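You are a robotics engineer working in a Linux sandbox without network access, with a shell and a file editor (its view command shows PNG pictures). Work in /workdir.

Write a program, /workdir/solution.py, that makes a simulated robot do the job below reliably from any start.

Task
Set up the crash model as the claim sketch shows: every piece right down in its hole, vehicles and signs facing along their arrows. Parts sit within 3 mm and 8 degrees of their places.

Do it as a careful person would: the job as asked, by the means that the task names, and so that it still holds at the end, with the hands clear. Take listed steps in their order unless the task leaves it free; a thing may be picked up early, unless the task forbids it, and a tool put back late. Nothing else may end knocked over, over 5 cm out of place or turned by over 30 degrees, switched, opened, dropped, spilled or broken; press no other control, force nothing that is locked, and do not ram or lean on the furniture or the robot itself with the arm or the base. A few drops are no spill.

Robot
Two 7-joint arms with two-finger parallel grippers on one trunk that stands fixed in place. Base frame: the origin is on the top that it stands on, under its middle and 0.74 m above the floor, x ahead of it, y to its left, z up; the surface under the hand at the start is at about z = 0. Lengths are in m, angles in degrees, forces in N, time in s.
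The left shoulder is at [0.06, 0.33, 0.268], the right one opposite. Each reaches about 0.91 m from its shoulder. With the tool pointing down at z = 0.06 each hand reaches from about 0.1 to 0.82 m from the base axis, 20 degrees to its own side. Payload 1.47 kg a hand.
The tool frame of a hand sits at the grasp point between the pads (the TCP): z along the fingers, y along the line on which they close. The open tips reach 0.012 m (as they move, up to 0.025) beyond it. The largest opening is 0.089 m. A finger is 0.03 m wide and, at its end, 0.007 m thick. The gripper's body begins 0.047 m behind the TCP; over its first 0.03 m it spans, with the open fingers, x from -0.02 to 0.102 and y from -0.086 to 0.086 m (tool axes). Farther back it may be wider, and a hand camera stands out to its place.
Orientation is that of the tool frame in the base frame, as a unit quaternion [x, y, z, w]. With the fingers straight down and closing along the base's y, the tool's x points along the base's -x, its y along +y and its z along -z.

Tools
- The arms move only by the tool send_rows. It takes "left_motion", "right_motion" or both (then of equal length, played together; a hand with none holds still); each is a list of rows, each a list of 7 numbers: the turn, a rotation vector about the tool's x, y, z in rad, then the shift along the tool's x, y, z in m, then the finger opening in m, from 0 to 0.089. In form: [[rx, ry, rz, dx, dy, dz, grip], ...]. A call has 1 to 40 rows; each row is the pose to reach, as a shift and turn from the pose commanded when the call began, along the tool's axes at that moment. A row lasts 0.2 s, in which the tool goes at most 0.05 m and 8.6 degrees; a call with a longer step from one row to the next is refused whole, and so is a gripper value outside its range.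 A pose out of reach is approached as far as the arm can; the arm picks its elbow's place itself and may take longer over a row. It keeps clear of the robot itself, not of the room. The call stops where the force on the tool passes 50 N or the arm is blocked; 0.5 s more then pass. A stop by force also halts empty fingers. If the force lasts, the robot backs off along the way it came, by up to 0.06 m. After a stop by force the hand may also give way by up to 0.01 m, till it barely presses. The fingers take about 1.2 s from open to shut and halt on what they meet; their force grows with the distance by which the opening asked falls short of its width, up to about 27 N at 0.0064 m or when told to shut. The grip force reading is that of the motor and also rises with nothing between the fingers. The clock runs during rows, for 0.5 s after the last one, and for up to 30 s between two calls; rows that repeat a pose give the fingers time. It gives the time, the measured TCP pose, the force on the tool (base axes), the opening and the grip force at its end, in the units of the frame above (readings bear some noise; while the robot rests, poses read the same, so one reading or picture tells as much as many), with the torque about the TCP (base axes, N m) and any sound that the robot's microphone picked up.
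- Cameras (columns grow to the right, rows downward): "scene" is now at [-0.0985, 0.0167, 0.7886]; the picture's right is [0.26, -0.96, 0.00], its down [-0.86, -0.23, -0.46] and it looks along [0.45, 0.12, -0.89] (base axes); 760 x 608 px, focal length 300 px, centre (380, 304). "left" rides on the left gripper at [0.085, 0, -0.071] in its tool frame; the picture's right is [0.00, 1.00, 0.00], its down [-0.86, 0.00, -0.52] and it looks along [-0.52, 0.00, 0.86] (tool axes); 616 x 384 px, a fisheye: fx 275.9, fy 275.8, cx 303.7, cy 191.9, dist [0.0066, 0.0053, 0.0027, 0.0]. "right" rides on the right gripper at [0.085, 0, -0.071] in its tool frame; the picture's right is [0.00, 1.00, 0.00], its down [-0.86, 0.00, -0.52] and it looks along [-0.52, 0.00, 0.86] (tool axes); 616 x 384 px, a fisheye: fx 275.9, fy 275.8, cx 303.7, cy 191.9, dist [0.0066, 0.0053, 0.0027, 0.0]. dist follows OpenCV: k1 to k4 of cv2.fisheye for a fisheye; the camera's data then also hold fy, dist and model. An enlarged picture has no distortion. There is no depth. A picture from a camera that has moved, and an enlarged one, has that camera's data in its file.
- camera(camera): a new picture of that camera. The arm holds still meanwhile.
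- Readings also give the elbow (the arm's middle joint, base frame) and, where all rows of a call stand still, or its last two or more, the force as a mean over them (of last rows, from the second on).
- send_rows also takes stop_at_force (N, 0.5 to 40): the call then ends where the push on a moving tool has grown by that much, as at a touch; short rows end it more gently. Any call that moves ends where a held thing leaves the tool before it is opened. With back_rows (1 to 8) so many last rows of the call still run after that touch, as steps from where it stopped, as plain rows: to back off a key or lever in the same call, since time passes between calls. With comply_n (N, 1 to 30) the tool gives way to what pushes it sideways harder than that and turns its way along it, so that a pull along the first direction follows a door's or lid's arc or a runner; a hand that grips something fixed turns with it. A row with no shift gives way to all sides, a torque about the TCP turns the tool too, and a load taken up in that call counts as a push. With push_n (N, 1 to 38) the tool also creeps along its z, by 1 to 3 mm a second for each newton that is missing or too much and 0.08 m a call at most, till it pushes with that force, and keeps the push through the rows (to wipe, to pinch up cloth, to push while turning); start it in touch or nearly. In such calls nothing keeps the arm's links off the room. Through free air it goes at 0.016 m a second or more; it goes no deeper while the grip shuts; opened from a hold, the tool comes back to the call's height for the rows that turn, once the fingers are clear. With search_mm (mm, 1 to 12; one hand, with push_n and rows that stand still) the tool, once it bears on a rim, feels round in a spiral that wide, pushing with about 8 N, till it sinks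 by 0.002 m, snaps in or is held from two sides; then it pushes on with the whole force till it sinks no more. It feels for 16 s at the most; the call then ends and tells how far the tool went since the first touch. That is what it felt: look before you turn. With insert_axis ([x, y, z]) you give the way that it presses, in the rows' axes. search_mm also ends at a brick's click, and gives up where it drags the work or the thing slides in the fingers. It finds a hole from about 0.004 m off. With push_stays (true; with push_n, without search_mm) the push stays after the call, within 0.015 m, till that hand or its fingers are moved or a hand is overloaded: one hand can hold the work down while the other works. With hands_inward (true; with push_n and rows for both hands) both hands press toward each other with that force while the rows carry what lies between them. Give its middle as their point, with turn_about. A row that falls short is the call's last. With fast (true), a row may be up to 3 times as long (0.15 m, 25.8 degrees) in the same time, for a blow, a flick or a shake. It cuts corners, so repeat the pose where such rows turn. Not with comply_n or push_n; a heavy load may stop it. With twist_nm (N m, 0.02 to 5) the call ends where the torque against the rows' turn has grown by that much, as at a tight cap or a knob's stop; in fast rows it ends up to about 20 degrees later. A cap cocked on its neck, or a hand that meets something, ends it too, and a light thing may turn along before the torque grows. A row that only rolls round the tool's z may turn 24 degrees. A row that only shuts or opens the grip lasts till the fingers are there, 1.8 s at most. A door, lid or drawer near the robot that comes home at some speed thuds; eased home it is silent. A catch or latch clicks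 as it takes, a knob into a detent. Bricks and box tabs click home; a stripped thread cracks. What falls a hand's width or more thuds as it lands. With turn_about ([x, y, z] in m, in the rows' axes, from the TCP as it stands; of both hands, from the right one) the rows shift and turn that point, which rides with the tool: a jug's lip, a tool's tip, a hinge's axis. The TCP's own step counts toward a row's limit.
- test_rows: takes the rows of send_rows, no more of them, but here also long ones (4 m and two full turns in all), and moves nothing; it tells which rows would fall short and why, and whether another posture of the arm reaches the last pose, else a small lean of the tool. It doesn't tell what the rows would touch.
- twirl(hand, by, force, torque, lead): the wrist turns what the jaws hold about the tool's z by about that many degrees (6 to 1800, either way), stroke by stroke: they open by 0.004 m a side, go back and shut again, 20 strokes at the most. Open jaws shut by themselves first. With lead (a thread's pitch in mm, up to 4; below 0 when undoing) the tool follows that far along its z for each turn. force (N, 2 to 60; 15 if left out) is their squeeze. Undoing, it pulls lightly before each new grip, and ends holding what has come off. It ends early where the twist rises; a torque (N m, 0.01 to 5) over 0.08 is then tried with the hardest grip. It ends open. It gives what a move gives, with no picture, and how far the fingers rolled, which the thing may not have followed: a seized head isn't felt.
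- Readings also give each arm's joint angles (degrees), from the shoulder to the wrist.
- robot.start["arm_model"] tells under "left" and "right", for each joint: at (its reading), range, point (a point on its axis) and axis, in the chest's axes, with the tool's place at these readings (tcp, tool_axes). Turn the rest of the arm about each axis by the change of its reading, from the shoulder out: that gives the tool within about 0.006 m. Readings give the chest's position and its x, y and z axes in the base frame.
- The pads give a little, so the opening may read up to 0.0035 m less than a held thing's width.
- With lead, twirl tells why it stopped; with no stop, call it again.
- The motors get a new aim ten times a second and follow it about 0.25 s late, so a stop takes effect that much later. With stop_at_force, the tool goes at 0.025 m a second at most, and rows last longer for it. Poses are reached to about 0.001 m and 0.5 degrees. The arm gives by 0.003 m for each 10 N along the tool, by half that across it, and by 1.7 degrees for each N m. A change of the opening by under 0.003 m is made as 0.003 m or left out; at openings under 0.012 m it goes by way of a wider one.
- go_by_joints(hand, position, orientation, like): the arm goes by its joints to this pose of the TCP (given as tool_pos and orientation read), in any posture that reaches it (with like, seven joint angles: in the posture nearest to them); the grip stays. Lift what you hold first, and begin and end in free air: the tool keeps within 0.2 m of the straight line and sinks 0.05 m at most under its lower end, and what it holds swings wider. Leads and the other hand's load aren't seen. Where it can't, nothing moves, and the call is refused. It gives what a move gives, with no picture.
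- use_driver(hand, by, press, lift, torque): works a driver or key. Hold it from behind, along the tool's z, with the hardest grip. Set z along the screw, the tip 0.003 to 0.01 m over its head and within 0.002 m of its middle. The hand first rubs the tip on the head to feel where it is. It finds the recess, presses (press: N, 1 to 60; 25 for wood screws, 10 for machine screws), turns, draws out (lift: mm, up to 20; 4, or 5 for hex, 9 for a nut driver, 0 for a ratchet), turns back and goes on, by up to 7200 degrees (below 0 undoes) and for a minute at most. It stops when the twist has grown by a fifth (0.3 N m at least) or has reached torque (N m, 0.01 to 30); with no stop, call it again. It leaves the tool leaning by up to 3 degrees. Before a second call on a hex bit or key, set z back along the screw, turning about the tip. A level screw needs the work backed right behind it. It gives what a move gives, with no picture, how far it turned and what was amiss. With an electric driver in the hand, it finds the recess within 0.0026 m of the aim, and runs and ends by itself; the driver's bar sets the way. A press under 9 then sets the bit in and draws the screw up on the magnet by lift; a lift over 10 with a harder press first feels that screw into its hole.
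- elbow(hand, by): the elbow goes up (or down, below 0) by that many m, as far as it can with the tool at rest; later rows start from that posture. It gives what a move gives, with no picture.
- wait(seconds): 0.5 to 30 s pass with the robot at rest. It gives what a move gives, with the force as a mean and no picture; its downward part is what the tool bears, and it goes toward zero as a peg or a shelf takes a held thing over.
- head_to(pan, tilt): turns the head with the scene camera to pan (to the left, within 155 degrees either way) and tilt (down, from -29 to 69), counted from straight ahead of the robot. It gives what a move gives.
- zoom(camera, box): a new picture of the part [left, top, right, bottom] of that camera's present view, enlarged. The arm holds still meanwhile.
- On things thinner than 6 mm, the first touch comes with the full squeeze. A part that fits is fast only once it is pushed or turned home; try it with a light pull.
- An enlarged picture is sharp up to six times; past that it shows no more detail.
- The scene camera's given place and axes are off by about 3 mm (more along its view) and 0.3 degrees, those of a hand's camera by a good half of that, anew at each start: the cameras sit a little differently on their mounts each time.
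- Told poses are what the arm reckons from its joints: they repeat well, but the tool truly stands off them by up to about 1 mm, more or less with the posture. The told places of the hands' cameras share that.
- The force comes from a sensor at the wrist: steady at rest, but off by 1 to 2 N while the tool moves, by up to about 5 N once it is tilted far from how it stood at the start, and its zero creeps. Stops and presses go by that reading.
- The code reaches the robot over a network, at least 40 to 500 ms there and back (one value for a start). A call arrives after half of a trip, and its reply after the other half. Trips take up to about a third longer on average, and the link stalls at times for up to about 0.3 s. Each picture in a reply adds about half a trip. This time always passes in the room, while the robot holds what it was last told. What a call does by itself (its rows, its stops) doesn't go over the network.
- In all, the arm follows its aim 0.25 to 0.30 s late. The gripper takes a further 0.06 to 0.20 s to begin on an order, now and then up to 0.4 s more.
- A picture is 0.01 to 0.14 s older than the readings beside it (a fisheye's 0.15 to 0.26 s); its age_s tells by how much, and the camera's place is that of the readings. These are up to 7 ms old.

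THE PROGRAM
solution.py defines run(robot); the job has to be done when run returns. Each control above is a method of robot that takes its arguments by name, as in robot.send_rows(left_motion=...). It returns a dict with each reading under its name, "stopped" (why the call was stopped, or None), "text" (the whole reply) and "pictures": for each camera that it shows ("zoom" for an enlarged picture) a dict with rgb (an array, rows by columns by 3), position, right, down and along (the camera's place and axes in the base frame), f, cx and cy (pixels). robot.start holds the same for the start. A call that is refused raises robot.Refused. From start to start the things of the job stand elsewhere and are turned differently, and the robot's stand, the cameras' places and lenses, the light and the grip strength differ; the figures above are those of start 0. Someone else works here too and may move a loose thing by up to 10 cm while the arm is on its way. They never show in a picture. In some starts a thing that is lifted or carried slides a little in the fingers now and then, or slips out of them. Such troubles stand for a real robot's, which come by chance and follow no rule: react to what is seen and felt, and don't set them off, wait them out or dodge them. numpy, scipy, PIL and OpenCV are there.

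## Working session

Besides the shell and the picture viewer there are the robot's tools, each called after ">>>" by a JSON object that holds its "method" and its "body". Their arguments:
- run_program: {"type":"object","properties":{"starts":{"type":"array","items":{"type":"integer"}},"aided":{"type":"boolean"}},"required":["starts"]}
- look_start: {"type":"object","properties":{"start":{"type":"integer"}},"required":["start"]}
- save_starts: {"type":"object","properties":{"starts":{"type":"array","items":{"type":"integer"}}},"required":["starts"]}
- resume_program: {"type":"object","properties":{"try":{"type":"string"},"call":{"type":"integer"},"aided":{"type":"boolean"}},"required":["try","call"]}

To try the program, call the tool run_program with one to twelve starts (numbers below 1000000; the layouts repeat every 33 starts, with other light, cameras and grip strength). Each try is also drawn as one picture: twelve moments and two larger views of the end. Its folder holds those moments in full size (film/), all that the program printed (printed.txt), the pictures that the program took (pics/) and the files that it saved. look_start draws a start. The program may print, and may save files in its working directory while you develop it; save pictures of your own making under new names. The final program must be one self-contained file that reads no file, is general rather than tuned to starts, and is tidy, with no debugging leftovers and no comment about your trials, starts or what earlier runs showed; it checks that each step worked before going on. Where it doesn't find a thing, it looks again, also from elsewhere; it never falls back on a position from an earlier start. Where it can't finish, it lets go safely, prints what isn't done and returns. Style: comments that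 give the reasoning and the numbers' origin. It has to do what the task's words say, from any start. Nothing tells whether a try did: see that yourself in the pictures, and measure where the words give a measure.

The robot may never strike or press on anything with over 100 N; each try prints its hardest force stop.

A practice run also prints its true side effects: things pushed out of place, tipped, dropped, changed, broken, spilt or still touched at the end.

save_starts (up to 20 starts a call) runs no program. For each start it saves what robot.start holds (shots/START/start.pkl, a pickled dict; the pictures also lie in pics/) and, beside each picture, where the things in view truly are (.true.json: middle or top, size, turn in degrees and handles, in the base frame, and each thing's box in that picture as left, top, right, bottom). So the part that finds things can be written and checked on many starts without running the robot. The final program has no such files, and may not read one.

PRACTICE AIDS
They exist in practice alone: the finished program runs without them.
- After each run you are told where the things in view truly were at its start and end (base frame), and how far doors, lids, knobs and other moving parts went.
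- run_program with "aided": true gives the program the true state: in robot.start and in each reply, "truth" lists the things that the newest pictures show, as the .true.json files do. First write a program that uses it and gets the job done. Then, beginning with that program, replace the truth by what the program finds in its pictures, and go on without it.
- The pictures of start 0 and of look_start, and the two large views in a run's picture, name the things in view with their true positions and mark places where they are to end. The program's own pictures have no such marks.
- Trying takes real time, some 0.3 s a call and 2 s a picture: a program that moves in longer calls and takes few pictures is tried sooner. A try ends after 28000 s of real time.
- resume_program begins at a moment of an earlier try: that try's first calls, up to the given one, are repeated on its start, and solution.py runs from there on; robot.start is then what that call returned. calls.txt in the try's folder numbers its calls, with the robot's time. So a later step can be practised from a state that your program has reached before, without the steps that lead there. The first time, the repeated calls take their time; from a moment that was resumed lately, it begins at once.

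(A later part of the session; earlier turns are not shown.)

```bash
cd /workdir; cat src/a_geom.py src/b_shapes.py
```

```text
"""Sets up the crash model as the claim sketch shows it.

Every thing of the job is known by its shape, as a union of coloured convex solids. A thing is
found by its colours and then measured by its edges. The sketch is read for the hole and the
heading of each piece. Each piece is then looked at closely, taken with a grip that also suits
its hole, measured in the fingers together with the board, eased in, and checked.

Lengths are in m and angles in rad, except in the shapes, which are in mm.
"""
from functools import cached_property, lru_cache, partial
from itertools import product

import cv2
import numpy as np
from scipy.ndimage import gaussian_filter
from scipy.optimize import linear_sum_assignment
from scipy.spatial import ConvexHull
from scipy.spatial.transform import Rotation

cv2.setNumThreads(1)

MM = 0.001
DEG = np.pi / 180
X, Y, Z = np.eye(3)


# ---------------------------------------------------------------- poses

def turn(vector):
    """Rotation matrix of a rotation vector (or of many)."""
    return Rotation.from_rotvec(vector).as_matrix()


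def turn_of(matrix):
    """Rotation vector of a rotation matrix (or of many)."""
    return Rotation.from_matrix(matrix).as_rotvec()


def pose(rotation=np.eye(3), position=(0, 0, 0)):
    """4 x 4 pose; stacks of rotations or positions give a stack of poses."""
    rotation, position = np.asarray(rotation, float), np.asarray(position, float)
    T = np.zeros(np.broadcast_shapes(rotation.shape[:-2], position.shape[:-1]) + (4, 4))
    T[..., :3, :3], T[..., :3, 3], T[..., 3, 3] = rotation, position, 1
    return T


def inverse(T):
    back = np.swapaxes(T[..., :3, :3], -1, -2)
    return pose(back, -(back @ T[..., :3, 3:])[..., 0])


def carry(T, points):
    """Points given in the frame T, in the frame that T is given in."""
    points = np.asarray(points, float)
    shift = T[..., :3, 3] if points.ndim == 1 else T[..., None, :3, 3]
    return points @ np.swapaxes(T[..., :3, :3], -1, -2) + shift


def shifted(T, shift):
    return pose(T[..., :3, :3], T[..., :3, 3] + shift)


def nudged(T, step, centre):
    """T turned by step[3:] about the point `centre`, then shifted by step[:3]."""
    R = turn(step[..., 3:])
    return pose(R @ T[:3, :3], R @ (T[:3, 3] - centre) + centre + step[..., :3])


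def norm(v):
    return np.linalg.norm(v, axis=-1)


def unit(v):
    v = np.asarray(v, float)
    return v / np.maximum(norm(v), 1e-12)[..., None]


def angle_between(A, B):
    """Angle of the turn from pose (or rotation) A to B."""
    trace = (A[..., :3, :3] * B[..., :3, :3]).sum((-1, -2))
    return np.arccos(np.clip((trace - 1) / 2, -1, 1))


def yaw_of(T):
    return np.arctan2(T[1, 0], T[0, 0])


def frame_along(z):
    """Some rotation whose z axis is z."""
    x = unit(np.cross(X if abs(z[0]) < 0.9 else Y, z))
    return np.column_stack([x, np.cross(z, x), z])


def sphere(count):
    """Evenly spread directions (a Fibonacci spiral)."""
    k = np.arange(count) + 0.5
    z, around = 1 - 2 * k / count, k * np.pi * (3 - 5 ** 0.5)
    return np.column_stack([np.sqrt(1 - z * z) * np.cos(around), np.sqrt(1 - z * z) * np.sin(around), z])


def grid(*axes):
    return np.stack(np.meshgrid(*axes, indexing="ij"), -1).reshape(-1, len(axes))


# ---------------------------------------------------------------- shapes

DIRECTIONS = sphere(200)


class Solid:
    """The convex hull of some points (mm), in one colour."""

    def __init__(self, colour, points):
        self.colour = COLOUR_INDEX[colour]
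        self.hull = ConvexHull(np.asarray(points, float) * MM)
        self.corners = self.hull.points[self.hull.vertices]
        _, distinct = np.unique(np.round(self.hull.equations, 5) + 0.0, axis=0, return_index=True)
        self.planes = self.hull.equations[distinct].astype(np.float32)

    def enter(self, origin, rays):
        """How far along each ray the solid is entered; inf where it is missed."""
        normals = self.planes[:, :3]
        outside = normals @ np.atleast_2d(origin).astype(np.float32).T + self.planes[:, 3:]
        closing = -normals @ np.atleast_2d(rays).astype(np.float32).T
        closing[np.abs(closing) < 1e-9] = -1e-9
        t = outside / closing
        near = np.where(closing > 0, t, 0).max(0)
        far = np.where(closing < 0, t, np.inf).min(0)
        return np.where(near < far, near, np.inf)

    def edge_points(self, pitch):
        """Rows of: point on an edge, the edge's direction, the normals of its two faces."""
        hull, rows = self.hull, []
        normals = hull.equations[:, :3]
        for face, k in product(range(len(normals)), range(3)):
            other = hull.neighbors[face, k]
            if other > face and normals[face] @ normals[other] < 0.99999:
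                a, b = hull.points[np.delete(hull.simplices[face], k)]
                count = int(norm(b - a) / pitch + 0.6)
                rest = [*unit(b - a), *normals[face], *normals[other]]
                rows += [[*(a + (b - a) * (i + 0.5) / count), *rest] for i in range(count)]
        return np.array(rows).reshape(-1, 12)


class Shape:
    """A rigid thing: a list of (colour, points), and the spacing (mm) at which edges are read."""

    def __init__(self, parts, pitch=1.0):
        self.solids = [Solid(*part) for part in parts]
        self.pitch = pitch * MM
        self.colours = np.array([solid.colour for solid in self.solids] + [UNKNOWN])
        corners = np.vstack([solid.corners for solid in self.solids])
        self.corners = corners[ConvexHull(corners).vertices]
        self.centre = (corners.min(0) + corners.max(0)) / 2
        self.radius = norm(self.corners - self.centre).max()
        self.aspects = {}

    def cast(self, origin, rays):
        """Distance to the first solid along each ray, and its index (-1: none)."""
        t = np.array([solid.enter(origin, rays) for solid in self.solids])
        nearest = t.min(0)
        return nearest, np.where(np.isfinite(nearest), t.argmin(0), -1)

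    @cached_property
    def edges(self):
        rows = [solid.edge_points(self.pitch) for solid in self.solids]
        return np.vstack(rows), np.repeat(np.arange(len(rows)), [len(r) for r in rows])

    def aspect(self, index, count=120):
        """What shows from DIRECTIONS[index]: evenly spread points, their colours, the whole area."""
        if index not in self.aspects:
            frame = frame_along(DIRECTIONS[index])
            flat = self.corners @ frame
            low, high = flat.min(0), flat.max(0)
            k = np.arange(5 * count)[:, None]
            spread = (0.5 + k * [0.7548777, 0.5698403]) % 1        # the R2 low-discrepancy sequence
            start = np.column_stack([low[:2] + spread * (high - low)[:2], np.full(len(k), high[2] + MM)]) @ frame.T
            t, which = self.cast(start, -DIRECTIONS[index])
            hits = np.flatnonzero(which >= 0)
            area = np.prod((high - low)[:2]) * len(hits) / len(k)
            hits = np.resize(hits, count)
            self.aspects[index] = start[hits] - t[hits, None] * DIRECTIONS[index], self.colours[which[hits]], area
        return self.aspects[index]


def box(xs, ys, zs):
    return grid(xs, ys, zs)


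def prism(outline, ys):
    """An outline in x and z, drawn out along y."""
    return np.array([(x, y, z) for x, z in outline for y in ys], float)


def lathe(*rings, sides=20):
    """A round part about z from (radius, height) pairs."""
    around = (np.arange(sides) + 0.5) * 2 * np.pi / sides
    return np.array([(r * np.cos(a), r * np.sin(a), z) for r, z in rings for a in around])


def bevelled(points, by):
    low, high = points.min(0), points.max(0)
    core = (low + high) / 2 + (points - (low + high) / 2) * (1 - 2 * by / (high - low))
    return np.vstack([core + sign * by * axis for axis in (X, Y, Z) for sign in (1, -1)])


# ---------------------------------------------------------------- the things of the job

# Colours as the cameras show them on a well lit face.
COLOURS = {
    "red": (165, 32, 35), "blue": (32, 62, 140), "white": (200, 200, 197), "yellow": (195, 160, 25),
    "orange": (205, 92, 25), "pink": (200, 45, 125), "green": (45, 112, 52), "brown": (85, 55, 33),
    "cream": (205, 195, 140), "grey": (128, 130, 135), "peg": (62, 63, 67), "black": (28, 28, 30),
    "wood": (184, 143, 98), "desk": (122, 106, 83), "road": (76, 79, 82), "lawn": (105, 142, 84),
    "paving": (165, 165, 156), "sand": (200, 188, 150), "brick": (150, 70, 54), "pond": (100, 150, 195),
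    "paper": (195, 195, 190), "pale road": (135, 137, 142), "pale lawn": (145, 180, 135),
    "pale sand": (195, 183, 158), "pale paving": (180, 181, 180),
}
COLOUR_INDEX = {name: index for index, name in enumerate(COLOURS)}
UNKNOWN = len(COLOURS)

# All sizes are measured from close pictures. A piece's origin is where its peg's axis meets the
# board when it is right down; z is up. Vehicles point along x and signs face along x.
PEG_LENGTH = 9 * MM


def peg(top=0.0):
    return "peg", np.vstack([box((-4, 4), (-4, 4), (-7.6, top)), box((-2.8, 2.8), (-2.8, 2.8), (-9,))])


def vehicle(colour, length, waist, cabin, roof, pillars, extra=()):
    """`cabin`: x of its rear and front at the waist, then at the roof. `pillars`: x between side windows."""
    end = length / 2
    rear, front, roof_rear, roof_front = cabin
    body = [(-end, 3), (end, 3), (end, waist - 3.2), (end - 7.1, waist), (-end, waist)]
    house = [(rear, waist), (front, waist), (roof_front, roof), (roof_rear, roof)]
    parts = [peg(3), (colour, bevelled(prism(body, (-13, 13)), 0.9)),
             (colour, bevelled(prism(house, (-12.05, 12.05)), 0.9)), *extra]
    sill, lintel = waist + 2.15, roof - 2.25

    def wall(z):
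        return np.interp(z, (waist, roof), (rear, roof_rear)), np.interp(z, (waist, roof), (front, roof_front))

    for which, out in ((0, -0.2), (1, 0.2)):        # rear window and windscreen
        glass = [(wall(z)[which] + k * out, z) for z in (waist + 1.3, lintel) for k in (1, -1)]
        parts.append(("black", prism(glass, (-10, 10))))
    low, high = ([wall(z)[0] + 2, *pillars, wall(z)[1] - 1.9] for z in (sill, lintel))
    for k in range(len(pillars) + 1):
        pane = [(low[k] + 0.95, sill), (low[k + 1] - 0.95, sill), (high[k + 1] - 0.95, lintel), (high[k] + 0.95, lintel)]
        parts.append(("black", prism(pane, (-12.2, 12.2))))
    for x, side in product((-0.31 * length, 0.31 * length), (1, -1)):
        for shade, radius, ys in (("black", 5.46, (9.75, 13.8)), ("grey", 3, (13.5, 14.1))):
            disc = lathe((radius, side * ys[0]), (radius, side * ys[1]), sides=14)
            parts.append((shade, disc[:, [0, 2, 1]] + (x, 0, 5.45)))
    for side in (1, -1):
        parts.append(("cream", box((end - 1, end + 0.4), (side * 5.6, side * 10.7), (waist - 7.3, waist - 4.5))))
    return Shape(parts)


def post(colour, height, *parts):
    return Shape([peg(), (colour, lathe((6.9, 0), (6.9, 8.1), (2.3, 10.4))), (colour, lathe((2.3, 10.3), (2.3, height))),
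                  *parts])


def sign(outline, *faces):
    """A plate with this outline (y, z about its middle, 52 mm up); `faces`: (colour, share) on its front."""
    def plate(share, xs):
        return prism(np.array(outline) * share, xs)[:, [1, 0, 2]] + (0, 0, 52.1)
    print_ = [(colour, plate(share, (2.4, 2.65 + 0.05 * k))) for k, (colour, share) in enumerate(faces)]
    return post("grey", 54 + min(z for _, z in outline), ("grey", plate(1, (-2.6, 2.6))), *print_)


def hydrant():
    nozzle = lathe((2.3, -7.4), (2.3, 7.4), sides=12)
    return Shape([peg(), ("red", lathe((7.9, 0), (7.9, 2.1), (5.9, 3))), ("red", lathe((5.9, 2.5), (5.9, 17.9))),
                  ("red", lathe((5.9, 17.7), (6.9, 18.8), (4.4, 23.7), (1, 26))),
                  ("red", nozzle[:, [2, 0, 1]] + (0, 0, 13.9)), ("red", nozzle[:, [0, 2, 1]] + (0, 0, 13.9))], 0.7)


SHAPES = {
    "car": vehicle("red", 68, 13.9, (-24.1, 14.8, -17.6, 6.3), 23, (-5.5,)),
    "pickup": vehicle("blue", 74, 15.9, (-5.8, 18.8, -4.9, 12.1), 26.9, (),
                      [("black", box((-34.1, -8.1), (-10.5, 10.5), (15, 16.2)))]),
    "van": vehicle("white", 72, 16.9, (-35.9, 25.6, -35.1, 17.4), 30, (-17.7, -0.35)),
    "bus": vehicle("yellow", 87.9, 17.95, (-43.95, 30.9, -43.7, 28.1), 33.95, np.arange(6) * 10.27 - 33.6),
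    "marker": post("pink", 39, ("pink", lathe((2.3, 37.5), (6.9, 37.9), (6.9, 50), (3.9, 53)))),
    "hydrant": hydrant(),
    "barrel": Shape([peg(), ("black", lathe((9, 0), (9, 3.05))), ("orange", lathe((7.55, 3.05), (7.5, 22.1), (6.7, 23))),
                     ("white", lathe((7.77, 8.1), (7.77, 11.15))), ("white", lathe((7.77, 15.15), (7.77, 18.2)))], 0.7),
    "stop sign": sign(lathe((14.35, 0), sides=8)[:, :2], ("red", 0.9)),
    "speed sign": sign(grid((-11.1, 11.1), (-13.1, 13.1)), ("black", 0.98), ("white", 0.91)),
    "school sign": sign([(17, 0), (0, 17), (-17, 0), (0, -17)], ("black", 0.98), ("yellow", 0.9)),
    "tree": post("brown", 23, ("green", lathe((6.2, 21.6), (13.4, 26), (15.3, 31), (16.1, 38), (15.3, 45), (12.8, 51),
                                              (8.2, 56), (3.6, 59.3)))),
    "lamp": post("black", 54.2, ("cream", lathe((6.65, 54.2), (6.65, 64.3))),
                 ("black", lathe((6.8, 64.3), (6.8, 66.1), (1.2, 72)))),
}

# The board's and the sketch's map share axes: x to the right and y up on the sketch. Rows: x, y, turn.
HOLES = [(-110, 105, 0), (-150, 70, 0), (-66, 70, 0), (-22, 88, 0), (22, 88, 0), (110, 105, 0), (72, 70, 0),
         (150, 70, 0), (12, 32, 0), (-110, 22, 0), (125, 22, 0), (-110, -22, 0), (-40, -22, 0), (33, -30, 15),
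         (125, -22, 0), (-150, -70, 0), (-66, -70, 0), (-110, -105, 0), (22, -105, 0), (72, -70, 0),
         (150, -70, 0), (125, -105, 0)]
HOLE_POSES = np.array([pose(turn(Z * a * DEG), (x * MM, y * MM, 0)) for x, y, a in HOLES])
BOARD_TOP, HOLDER_TOP = 20 * MM, 18 * MM


def street_map(road, lawn, paving, sand):
    """The crossing as rectangles (colour, xs, ys, layer); a higher layer is printed over a lower."""
    patches = [(road, (-180, 180), (-135, 135), 0)]
    for ground, sx, sy in ((lawn, -1, 1), (paving, 1, 1), (sand, -1, -1), (lawn, 1, -1)):
        patches += [("white", (45.05 * sx, 180 * sx), (45.05 * sy, 135 * sy), 1),
                    (ground, (54.2 * sx, 180 * sx), (54.2 * sy, 135 * sy), 2)]
    patches += [("white", (53.9, 72.25), (y - 3.42, y + 3.42), 1) for y in np.arange(-3, 4) * 12.22]
    for s in (1, -1):
        patches += [("white", (-43.15 * s, -2.85 * s), (54.25 * s, 57.7 * s), 1),
                    ("yellow", (-0.96, 0.96), (60 * s, 135 * s), 1)]
        patches += [("yellow", (75 * s, 180 * s), ys, 1) for ys in ((0.85, 2.5), (-2.3, -0.68))]
    return patches


def printed(patches):
    return [(colour, box(xs, ys, (-0.01, 0.01 + 0.01 * layer))) for colour, xs, ys, layer in patches]


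def board_shape():
    patches = street_map("road", "lawn", "paving", "sand") + [("brick", (130.1, 176.2), (92.15, 130.3), 3)]
    pond = np.vstack([lathe((14, -0.01), (14, 0.04), sides=12) + (x, y, 0) for x in (-161, -144) for y in (-114.8, -105.6)])
    return Shape([("paper", box((-180, 180), (-135, 135), (-20, 0))), *printed(patches), ("pond", pond)], 2.5)


BOARD = board_shape()
# The holes that both holders have.
HOLDER_HOLES = np.array([(3, 95, 0), (-52, 35, 0), (57.5, 35, 0), (5, -25, 0), (57.5, -25, 0), (30, -85, 0)])
HOLDER = Shape([("brown", box((-85, 85), (-120, 120), (-18, 0))), *printed([("wood", (-85, 85), (-120, 120), 0)]),
                *printed([("brown", (x - 4.7, x + 4.7), (y - 4.7, y + 4.7), 1) for x, y, _ in HOLDER_HOLES])], 3)

# The sketch and the leaflet are A3 sheets that lean back. A stand's origin is on the desk under the
# middle of the sheet's lower edge. The map is printed at 0.9 of the board's size.
SHEET = pose(turn(X * 60 * DEG), Z * 3 * MM)
MAP = SHEET @ pose(position=Y * 130 * MM) @ np.diag([0.9, 0.9, 1, 1])
PAPER = ("paper", carry(SHEET, box((-210, 210), (0, 299), (-2, 0)) * MM) / MM)
MAP_COLOURS = ("pale road", "pale lawn", "pale paving", "pale sand")
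MAP_PRINT = [(colour, carry(MAP, points * MM) / MM) for colour, points in printed(street_map(*MAP_COLOURS))]
SKETCH, LEAFLET = Shape([PAPER, *MAP_PRINT], 4), Shape([PAPER], 4)
# Paper alone would match any white thing behind the desk; the desk before it pins it down.
LEAFLET_AND_DESK = Shape([PAPER, ("desk", box((-240, 240), (-45, 40), (-1, 0)))])


def arrow(tail, tip, head, width):
    """Shaft and head of an arrow along x."""
    return [grid((tail, tip - head), (-0.18 * width, 0.18 * width)), [(tip - head, -width / 2), (tip - head, width / 2), (tip, 0)]]


def symbol(kind):
    """How the sketch draws a kind, heading along x: points (mm on the map) and their colours."""
    disc = lathe((8.5, 0))[:, :2]
    colour, outline = {
        "car": ("red", None), "pickup": ("blue", None), "van": ("white", None), "bus": ("yellow", None),
        "marker": ("pink", disc), "hydrant": ("red", disc), "barrel": ("orange", disc), "tree": ("green", disc),
        "lamp": ("black", disc), "stop sign": ("red", lathe((11.4, 0), sides=8)[:, :2]),
        "speed sign": ("white", grid((-8, 8), (-8, 8))), "school sign": ("yellow", [(11, 0), (0, 11), (-11, 0), (0, -11)]),
    }[kind]
    if outline is None:
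        end = SHAPES[kind].corners[:, 0].max() / MM
        ink = "white" if colour in ("red", "blue") else "black"
        layers = [(colour, grid((-end, end), (-13.5, 13.5))), *((ink, part) for part in arrow(-20.3, 25.7, 12.3, 17))]
    else:
        layers = [*(("black", part) for part in arrow(0, 27, 9, 12) if "sign" in kind), (colour, outline)]
    flat = Shape([(shade, prism(part, (0, 1 + k))[:, [0, 2, 1]]) for k, (shade, part) in enumerate(layers)])
    points = grid(np.arange(-45, 46.0), np.arange(-14, 15.0), (0,)) * MM
    which = flat.cast(points + Z, -Z)[1]
    return points[which >= 0], flat.colours[which[which >= 0]]
```

```bash
cd /workdir; cat src/c_vision.py src/d_find.py
```

```text
# ---------------------------------------------------------------- seeing

BINS = (14, 44, 44)


def colour_bins(rgb):
    """Histogram cell by brightness, redness and blueness. Logarithms make shade a mere shift."""
    log = np.log(np.asarray(rgb, np.float32) + 12)
    cells = [(log.mean(-1) - 2.5) / 3.2, (log[..., 0] - log[..., 1] + 1.2) / 3.0, (log[..., 2] - log[..., 1] + 2) / 3.2]
    return np.ravel_multi_index([np.clip(c * n, 0, n - 1).astype(np.int16) for c, n in zip(cells, BINS)], BINS)


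def colour_model(index):
    """How a colour may come out under shade, gloss and what is left of a camera's colour cast."""
    random, count = np.random.default_rng(index), 40000
    shade = random.normal(-0.3, 0.65, (count, 1))
    bounce = np.clip(-shade, 0, 1.3) * random.uniform(-0.4, 1.4, (count, 1)).clip(0)        # the desk lights shaded faces warmly
    light = (np.array(list(COLOURS.values())[index]) / 255) ** 2.2 * np.exp(shade + bounce * [0.17, 0, -0.24])
    light += np.exp(random.normal(-3.7, 1.3, (count, 1))) * (random.random((count, 1)) < 0.3)
    rgb = 255 * light ** (1 / 2.2) * random.normal(1, 0.025, (count, 3)) + random.normal(0, 1.5, (count, 3))
    counts = np.bincount(colour_bins(np.clip(rgb, 0, 255)), minlength=np.prod(BINS)).reshape(BINS)
    return gaussian_filter(counts / count, 0.5).ravel()


@lru_cache(None)
def colour_odds():
    """Log odds of each colour, for each histogram cell, against the surroundings: mostly desk and wood."""
    models = np.array([colour_model(index) for index in range(UNKNOWN)])
    around = 0.5 * models[COLOUR_INDEX["desk"]] + 0.2 * models[COLOUR_INDEX["wood"]] + 0.3 * models.mean(0) + 1e-6
    return np.log(np.clip(0.15 + np.vstack([models, 0.85 * around]) / around, 0, 20)).astype(np.float32)


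class View:
    """One enlarged (pinhole) picture and what is known to be in it."""

    CELL = 4        # px to a cell of the depth buffer

    def __init__(self, picture, camera, gain):
        self.camera, self.origin = camera, camera[:3, 3]
        self.f, self.middle = picture["f"], np.array([picture["cx"], picture["cy"]]) - 0.5
        rgb = picture["rgb"].astype(np.float32)
        self.size = np.array(rgb.shape[1::-1])
        self.rgb, self.halved = cv2.GaussianBlur(rgb, (0, 0), 0.8), cv2.pyrDown(rgb)
        self.drawn = {}
        self.tint(gain)

    def tint(self, gain):
        self.rgb, self.halved = self.rgb * np.float32(gain), self.halved * np.float32(gain)
        self.bins = colour_bins(self.halved).astype(np.int32)
        self.expect([])

    def project(self, points):
        """Pixel and depth of points."""
        local = (points - self.origin) @ self.camera[:3, :3]
        return local[..., :2] / np.maximum(local[..., 2:], 0.01) * self.f + self.middle, local[..., 2]

    def rays(self, pixels):
        """Rays through pixels, scaled to a depth of 1."""
        flat = (np.asarray(pixels, float) - self.middle) / self.f
        return np.concatenate([flat, np.ones_like(flat[..., :1])], -1) @ self.camera[:3, :3].T

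    def reaches(self, point, *millimetres):
        """Lengths at a point in px, as far as an edge is to be looked for."""
        return [int(np.clip(mm * MM * self.f / norm(point - self.origin), 2, 24)) for mm in millimetres]

    def sample(self, points):
        """The colours at points, and which of the points show."""
        pixels, depths = self.project(points)
        colours = cv2.remap(self.rgb, pixels[None].astype(np.float32), None, cv2.INTER_LINEAR)[0]
        return colours, self.shows(pixels, depths)

    def draw(self, shape, T):
        """Depth and colour of a thing for each cell of the picture."""
        key = id(shape), T.tobytes()
        if key not in self.drawn:
            cells = self.size // self.CELL
            depth, colour = np.full(cells[::-1], np.inf, np.float32), np.full(cells[::-1], UNKNOWN, np.int8)
            origin = carry(inverse(T), self.origin)
            for solid in shape.solids:
                pixels, depths = self.project(carry(T, solid.corners))
                low = np.clip(pixels.min(0) // self.CELL, 0, cells).astype(int)
                high = np.clip(pixels.max(0) // self.CELL + 1, 0, cells).astype(int)
                if depths.max() > 0.01 and (high > low).all():
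                    part = np.s_[low[1]:high[1], low[0]:high[0]]
                    centres = (grid(range(low[1], high[1]), range(low[0], high[0]))[:, ::-1] + 0.5) * self.CELL - 0.5
                    t = solid.enter(origin, self.rays(centres) @ T[:3, :3]).reshape(depth[part].shape)
                    colour[part][t < depth[part]] = solid.colour
                    depth[part] = np.minimum(depth[part], t)
            self.drawn[key] = depth, colour, shape
        return self.drawn[key][:2]

    def expect(self, things):
        """Sets the other things, as (shape, pose): they hide what is behind them and explain their colours."""
        depth = np.full((self.size // self.CELL)[::-1], 9, np.float32)
        colour = np.full(depth.shape, UNKNOWN, np.int8)
        for shape, T in things:
            its_depth, its_colour = self.draw(shape, T)
            colour = np.where(its_depth < depth, its_colour, colour)
            depth = np.minimum(depth, its_depth)
        self.depth, self.behind = cv2.erode(depth, np.ones((3, 3))), colour
        self.explained = np.zeros(self.bins.shape, np.float32)
        for index in set(np.unique(colour)) - {UNKNOWN}:
            near = cv2.dilate((colour == index).astype(np.uint8), np.ones((3, 3)))
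            near = cv2.resize(near, self.bins.shape[::-1], interpolation=cv2.INTER_NEAREST)
            self.explained = np.maximum(self.explained, near * colour_odds()[index][self.bins])
        self.maps = {}

    def evidence(self, index, blur=0):
        """A colour's log odds over the picture (at half size), less what the expected things account for."""
        if (index, blur) not in self.maps:
            if blur:
                self.maps[index, blur] = cv2.GaussianBlur(self.evidence(index), (0, 0), blur / 2)
            else:
                self.maps[index, blur] = np.maximum(colour_odds()[index][self.bins] - self.explained, -1.9)
        return self.maps[index, blur]

    def shows(self, pixels, depths, margin=0):
        """Which points lie in the picture and are not hidden by an expected thing."""
        inside = ((pixels >= margin) & (pixels <= self.size - 1 - margin)).all(-1) & (depths > 0.02)
        cells = (np.clip(pixels, 0, self.size // self.CELL * self.CELL - 1) / self.CELL).astype(int)
        slack = 2 * MM + 3 * self.CELL * depths / self.f        # a surface mustn't hide what rests on it
        return inside & (depths < self.depth[cells[..., 1], cells[..., 0]] + slack)

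    def colour_score(self, shape, poses, blur=0):
        """For each pose, the evidence summed over what would show of the thing, in px."""
        if len(poses) > 1500:        # spares memory
            return np.concatenate([self.colour_score(shape, poses[k:k + 1500], blur) for k in range(0, len(poses), 1500)])
        centres = carry(poses, shape.centre)
        towards = np.einsum("nij,ni->nj", poses[:, :3, :3], self.origin - centres)
        used, which = np.unique(np.argmax(towards @ DIRECTIONS.T, 1), return_inverse=True)
        points, colours, areas = (np.array(column) for column in zip(*map(shape.aspect, used)))
        pixels, depths = self.project(carry(poses, points[which]))
        present, layers = np.unique(colours, return_inverse=True)
        stack = np.array([self.evidence(index, blur) for index in present])
        halves = np.clip(pixels / 2 + 0.5, 0, np.array(self.bins.shape[::-1]) - 1).astype(int)
        values = stack[layers.reshape(colours.shape)[which], halves[..., 1], halves[..., 0]]
        return (values * self.shows(pixels, depths)).mean(1) * areas[which] * (self.f / depths.mean(1)) ** 2

    def holder_score(self, poses, margin):
        """For each pose of a holder, by how much its rim is redder than the desk beside it, and its holes darker."""
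        def read(picture, points):
            pixels, depths = self.project(carry(poses, points))
            column, row = np.moveaxis(np.clip(pixels, 0, self.size - 1).astype(int), -1, 0)
            return np.where(self.shows(pixels, depths), picture[row, column], np.nan)

        along = np.linspace(-0.8, 0.8, 9)
        outward = np.repeat([X, -X, Y, -Y], len(along), 0)
        rim = (outward + np.cross(Z, outward) * np.tile(along, 4)[:, None]) * HOLDER.corners.max(0) * (1, 1, 0)
        log_rgb, px = np.log(self.rgb + 12), self.f / np.median(self.project(poses[:, :3, 3])[1])
        warmth = cv2.GaussianBlur(log_rgb[..., 0] - log_rgb[..., 2], (0, 0), 1.5)
        step = read(warmth, rim - margin * outward) - read(warmth, rim + margin * outward - Z * HOLDER_TOP)
        spots = cv2.morphologyEx(log_rgb[..., 0], cv2.MORPH_BLACKHAT, np.ones((int(14 * MM * px) | 1,) * 2))
        spots = cv2.dilate(spots, np.ones((int(1.3 * margin * px) | 1,) * 2))
        # Wood and desk differ by about 0.2 in warmth. A step of twice that is something else.
        return (np.nansum(0.2 - np.abs(np.clip(step, -0.1, 0.4) - 0.2), 1)
                + np.nansum(np.clip(read(spots, HOLDER_HOLES * MM), 0, 0.7), 1))

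    def outline(self, shape, T, most):
        """Points on the visible colour borders of a thing: place, outward normal in the picture, solids."""
        rows, owner = shape.edges
        origin = carry(inverse(T), self.origin)
        sight = rows[:, :3] - origin
        pixels, depths = self.project(carry(T, rows[:, :3]))
        rim = (sight * rows[:, 6:9]).sum(1) * (sight * rows[:, 9:12]).sum(1) < 0
        chosen = np.flatnonzero(rim & self.shows(pixels, depths, 6))
        chosen = chosen[np.linspace(0, len(chosen) - 1, min(len(chosen), 2 * most)).astype(int)]
        rows, owner, pixels, depths = rows[chosen], owner[chosen], pixels[chosen], depths[chosen]
        along = self.project(carry(T, rows[:, :3] + 0.1 * MM * rows[:, 3:6]))[0] - pixels
        normals = unit(along[:, ::-1] * [1, -1])
        inward = np.array([solid.corners.mean(0) for solid in shape.solids])[owner] - rows[:, :3]
        inward = self.project(carry(T, rows[:, :3] + 0.01 * inward))[0] - pixels
        normals *= -np.sign((normals * inward).sum(1))[:, None]
        # Rays 1.5 px to either side tell which colours meet there, and whether the point is covered.
        _, inner = shape.cast(origin, self.rays(pixels - 1.5 * normals) @ T[:3, :3])
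        beyond, outer = shape.cast(origin, self.rays(pixels + 1.5 * normals) @ T[:3, :3])
        slack = 1.5 * MM + 4 * depths / self.f
        good = (inner == owner) & (beyond > depths - slack) & (shape.colours[inner] != shape.colours[outer])
        return rows[good, :3], normals[good], inner[good], outer[good]

    def edges(self, shape, T, reach, most=300):
        """Looks up to `reach` px across the outline for the colour step that suits it best.

        Gives the points (in the thing's frame), their normals, the pixels found, their weights and solids.
        """
        points, normals, inner, outer = self.outline(shape, T, most)
        if len(points) < 3:
            return points[:0], normals[:0], normals[:0], np.zeros(0), inner[:0]
        pixels = self.project(carry(T, points))[0]
        steps = np.arange(-reach - 4, reach + 5)
        lines = (pixels[:, None] + steps[:, None] * normals[:, None]).astype(np.float32)
        sideways = (1.5 * normals[:, None, ::-1] * [1, -1]).astype(np.float32)
        profile = sum(cv2.remap(self.rgb, lines + k * sideways, None, cv2.INTER_LINEAR, borderMode=cv2.BORDER_REPLICATE)
                      for k in (-1, 0, 1)) / 3
        bins = colour_bins(profile)
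        odds = colour_odds()
        belongs = np.tanh((odds[shape.colours[inner, None], bins] - odds[shape.colours[outer, None], bins]) / 2)
        suits = (belongs[:, 1:-7] + belongs[:, 2:-6] - belongs[:, 6:-2] - belongs[:, 7:-1]) / 4
        root = np.sqrt(profile + 12)        # evens out the steps in light and in shade
        slope = norm(root[:, 2:] - root[:, :-2])
        before, here, after = slope[:, 2:-4], slope[:, 3:-3], slope[:, 4:-2]
        merit = 0.5 * np.log(np.minimum(here, 2.0) + 0.05) + 1.5 * suits - (steps[4:-4] / reach) ** 2
        merit[(here < before) | (here < after)] = -np.inf
        best = np.arange(len(points)), merit.argmax(1)
        curve = np.minimum(before[best] - 2 * here[best] + after[best], -1e-6)
        offset = steps[4:-4][best[1]] + np.clip((before[best] - after[best]) / (2 * curve), -0.5, 0.5)
        weight = np.clip((here[best] - 0.15) / 0.5, 0, 1) * np.clip(0.7 + 1.5 * suits[best], 0.1, 1)
        return points, normals, pixels + offset[:, None] * normals, weight * np.isfinite(merit[best]), inner


def stiffness(shift, spin, axes=np.eye(3)):
    """Information matrix of a pose from its spreads along and about the given axes."""
    both = np.kron(np.eye(2), axes)
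    return both @ np.diag(1 / np.concatenate([np.broadcast_to(shift, 3), np.broadcast_to(spin, 3)]) ** 2) @ both.T


SWELL = 0.15 * MM       # blur and glare move a whole outline in or out by about this much


def fit_edges(shape, T, view, prior, reaches, anchor=None, gap_below=None):
    """Fits a pose to the edges in a view (Gauss-Newton, with outliers faded out).

    `prior` is the information that holds it to `anchor` (T if left out). `gap_below` gives a pose's
    gap to what it rests on, and the point of touch. The outline's swell is a seventh unknown, so that
    it isn't taken for nearness. Returns the pose and the share of the outline that met an edge.
    """
    anchor, swell = T if anchor is None else anchor, 0.0
    prior = np.pad(prior, (0, 1)) + np.diag([0] * 6 + [SWELL ** -2])
    for reach in reaches:
        points, normals, targets, weight, inner = view.edges(shape, T, reach)
        roughness = np.where(shape.colours[inner] == COLOUR_INDEX["green"], 0.7, 0.12) * MM        # a tree's crown is lumpy
        for width in (reach, reach / 2, max(reach / 4, 1.0)):
            centre, placed = carry(T, shape.centre), carry(T, points)
            pixels, depths = view.project(placed)
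            miss = ((pixels - targets) * normals).sum(1) + swell * view.f / depths
            tip = -((pixels - view.middle) * normals).sum(1, keepdims=True)
            push = np.hstack([view.f * normals, tip]) / depths[:, None] @ view.camera[:3, :3].T
            J = np.column_stack([push, np.cross(placed - centre, push), view.f / depths])
            scatter = np.hypot(0.5, roughness * view.f / depths)
            w = weight / (1 + (miss / (width * 1.5 * scatter)) ** 2) ** 2
            w /= scatter ** 2 * max(1, len(miss) / 25)        # neighbours err alike: 25 count as independent
            off = np.concatenate([centre - carry(anchor, shape.centre), turn_of(T[:3, :3] @ anchor[:3, :3].T), [swell]])
            H, g = prior + J.T @ (J * w[:, None]), prior @ off + J.T @ (w * miss)
            if gap_below:
                gap, touch = gap_below(T)
                J = np.concatenate([Z, np.cross(touch - centre, Z), [0]])
                w = 1 / (0.7 * MM) ** 2 / (1 + (gap / (6 * MM)) ** 2) ** 2
                H, g = H + w * np.outer(J, J), g + w * gap * J
            step = -np.linalg.solve(H, g)
            T, swell = nudged(T, step[:6], centre), swell + step[6]
    view.swell = swell  #dbg
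    return T, np.minimum(2 * weight, 1) @ np.exp(-0.5 * (miss / (1.7 * scatter)) ** 2) / max(len(miss), 20)


def climb(score, shape, T, shift, spin, rounds=3):
    """Improves a pose by a score: random steps of the given spreads, then ever smaller."""
    random = np.random.default_rng(0)
    spread = np.concatenate([np.broadcast_to(shift, 3), np.broadcast_to(spin, 3)])
    for k in range(rounds):
        steps = random.normal(size=(150, 6)) * spread * 0.6 ** k
        steps[0] = 0
        poses = nudged(T, steps, carry(T, shape.centre))
        scores = score(poses)
        T = poses[np.argmax(scores)]
    return T, scores.max()


# ---------------------------------------------------------------- finding pieces

VEHICLES = ("car", "pickup", "van", "bus")
SIGNS = ("stop sign", "speed sign", "school sign")
# What gives each kind away: colours, the height (mm) of that part's middle, and its radius (mm).
LANDMARKS = {
    "car": (["red"], 12, 14), "pickup": (["blue"], 13, 14), "van": (["white"], 16, 15), "bus": (["yellow"], 18, 16),
    "marker": (["pink"], 45, 6), "hydrant": (["red"], 12, 7), "barrel": (["orange"], 14, 7),
    "stop sign": (["red", "grey"], 52, 8), "speed sign": (["white", "grey"], 52, 8),
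    "school sign": (["yellow", "grey"], 52, 8), "tree": (["green"], 40, 14), "lamp": (["cream", "black"], 62, 5),
}
QUARTER_TURNS = pose(turn(np.arange(4)[:, None] * 90 * DEG * Z))
HALF_TURN = QUARTER_TURNS[2]


def is_round(kind):
    return kind not in VEHICLES + SIGNS


def spread_out(directions, apart):
    kept = []
    for direction in directions:
        if all(direction @ other < np.cos(apart) for other in kept):
            kept.append(direction)
    return kept


@lru_cache(None)
def postures(kind, any_way):
    """Rotations in which a piece can rest on a flat top, or, with any_way, lean on something."""
    shape = SHAPES[kind]
    volumes = np.array([solid.hull.volume for solid in shape.solids])
    mass_centre = volumes @ np.array([solid.corners.mean(0) for solid in shape.solids]) / volumes.sum()
    planes = ConvexHull(shape.corners).equations
    heights = -(planes[:, :3] @ mass_centre + planes[:, 3])
    feet = mass_centre + heights[:, None] * planes[:, :3]
    stable = (feet @ planes[:, :3].T + planes[:, 3]).max(1) < 0.2 * MM        # the weight falls within that face
    downs = [-Z, *planes[stable, :3][np.argsort(heights[stable])], *(sphere(50) if any_way else [])]
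    if is_round(kind):        # rolling about its axis hardly changes its looks
        downs = [np.array([np.hypot(d[0], d[1]), 0, d[2]]) for d in downs]
    rotations = []
    for down in spread_out(downs, 12 * DEG):
        upright = Rotation.align_vectors([-Z], [down])[0].as_matrix()
        yaws = [0] if is_round(kind) and abs(down[2]) > 0.99 else np.arange(0, 360, 20 if any_way else 15)
        rotations += [turn(Z * yaw * DEG) @ upright for yaw in yaws]
    return np.array(rotations)


class Ground:
    """The desk with the slabs (board and holders) on it."""

    def __init__(self, slabs):
        self.slabs = [(inverse(T), shape.corners.max(0)[:2], T[2, 3]) for shape, T in slabs]

    def height(self, points, inset=1.5 * MM):
        height = np.zeros(points.shape[:-1])
        for back, half, top in self.slabs:
            height[(np.abs(carry(back, points)[..., :2]) < half - inset).all(-1)] = top
        return height

    def seated(self, T):
        """Whether a piece stands with its peg sunk into a slab."""
        top = self.height(T[None, :3, 3])[0]
        return top > 0 and T[2, 2] > 0.97 and T[2, 3] < top + PEG_LENGTH / 2

    def gap_below(self, shape):
        """A function that gives a pose's least gap to the ground and the point where that is."""
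        skin = np.vstack([shape.corners, shape.edges[0][::8, :3]])

        def gap(T):
            points = T[None, :3, 3] if self.seated(T) else carry(T, skin)
            gaps = points[:, 2] - self.height(points)
            return gaps.min(), points[np.argmin(gaps)]
        return gap


def peaks(view, kind, allowed, count):
    """Pixels where the kind's landmark colours gather; `allowed` tells which places to search."""
    colours, height, radius = LANDMARKS[kind]
    found = []
    rays = view.rays((grid(*map(range, view.depth.shape))[:, ::-1] + 0.5) * view.CELL - 0.5)
    mask = np.zeros(len(rays), bool)
    for z in (10 * MM, height * MM + BOARD_TOP):
        depths = (z - view.origin[2]) / np.minimum(rays[:, 2], -1e-3)
        mask |= allowed(view.origin + rays * depths[:, None]) & (depths < view.depth.ravel() + 0.02)
    if not mask.any():
        return found
    size = radius * MM * view.f / np.median(depths[mask]) / view.CELL
    for colour in colours:
        evidence = cv2.resize(np.maximum(view.evidence(COLOUR_INDEX[colour]), -0.3), view.depth.shape[::-1],
                              interpolation=cv2.INTER_AREA)
        blob = cv2.GaussianBlur(evidence, (0, 0), 0.6 * size) - 0.7 * cv2.GaussianBlur(evidence, (0, 0), 2 * size)
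        tops = (blob == cv2.dilate(blob, np.ones((2 * int(size) + 3,) * 2))) & mask.reshape(blob.shape) & (blob > 0.12)
        order = np.argsort(-blob[tops])[:count]
        found += list((np.argwhere(tops)[order, ::-1] + 0.5) * view.CELL)
    return found


def guesses(view, kind, ground, pixel, any_way, keep):
    """The likeliest poses of a piece whose landmark shows near that pixel, with their colour scores."""
    shape, (_, height, radius) = SHAPES[kind], LANDMARKS[kind]
    R, landmark, ray = postures(kind, any_way), Z * height * MM, view.rays(pixel)
    sunk = R[:, 2, 2] > 0.999
    rest = -(R[:, 2] @ shape.corners.T).min(1)
    R = np.concatenate([R, R, R[sunk]])
    z = np.concatenate([rest, rest + HOLDER_TOP, np.full(sunk.sum(), HOLDER_TOP + MM)])
    on_slab = np.arange(len(R)) >= len(rest)
    marks = view.origin + ray * ((z + (R @ landmark)[:, 2] - view.origin[2]) / ray[2])[:, None]
    poses = pose(R, marks - R @ landmark)
    poses = poses[~on_slab | (ground.height(carry(poses, shape.centre), -10 * MM) > 0)]
    reach = radius * MM * (0.9 if kind in VEHICLES else 0.6)
    px = view.f / norm(marks[0] - view.origin)
    poses = np.concatenate([shifted(poses, step) for step in grid((-reach, 0, reach), (-reach, 0, reach), (0,))])
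    scores = view.colour_score(shape, poses, round(0.3 * reach * px, 0))
    best = []
    while len(best) < keep and scores.max() > 0:
        T = poses[np.argmax(scores)]
        scores[(angle_between(poses, T) < 35 * DEG) & (np.abs(poses[:, 2, 3] - T[2, 3]) < 8 * MM)] = 0
        score = partial(view.colour_score, shape, blur=round(MM * px, 0))
        best.append(climb(score, shape, T, [0.4 * reach, 0.4 * reach, MM], [4 * DEG, 4 * DEG, 8 * DEG]))
    return best


def settle(view, kind, ground, T):
    """Measures a resting piece from a guess: its pose, and the share of its outline seen."""
    shape = SHAPES[kind]
    return fit_edges(shape, T, view, stiffness(8 * MM, 12 * DEG), view.reaches(T[:3, 3], 3.5, 2, 1, 0.7),
                     gap_below=ground.gap_below(shape))
```

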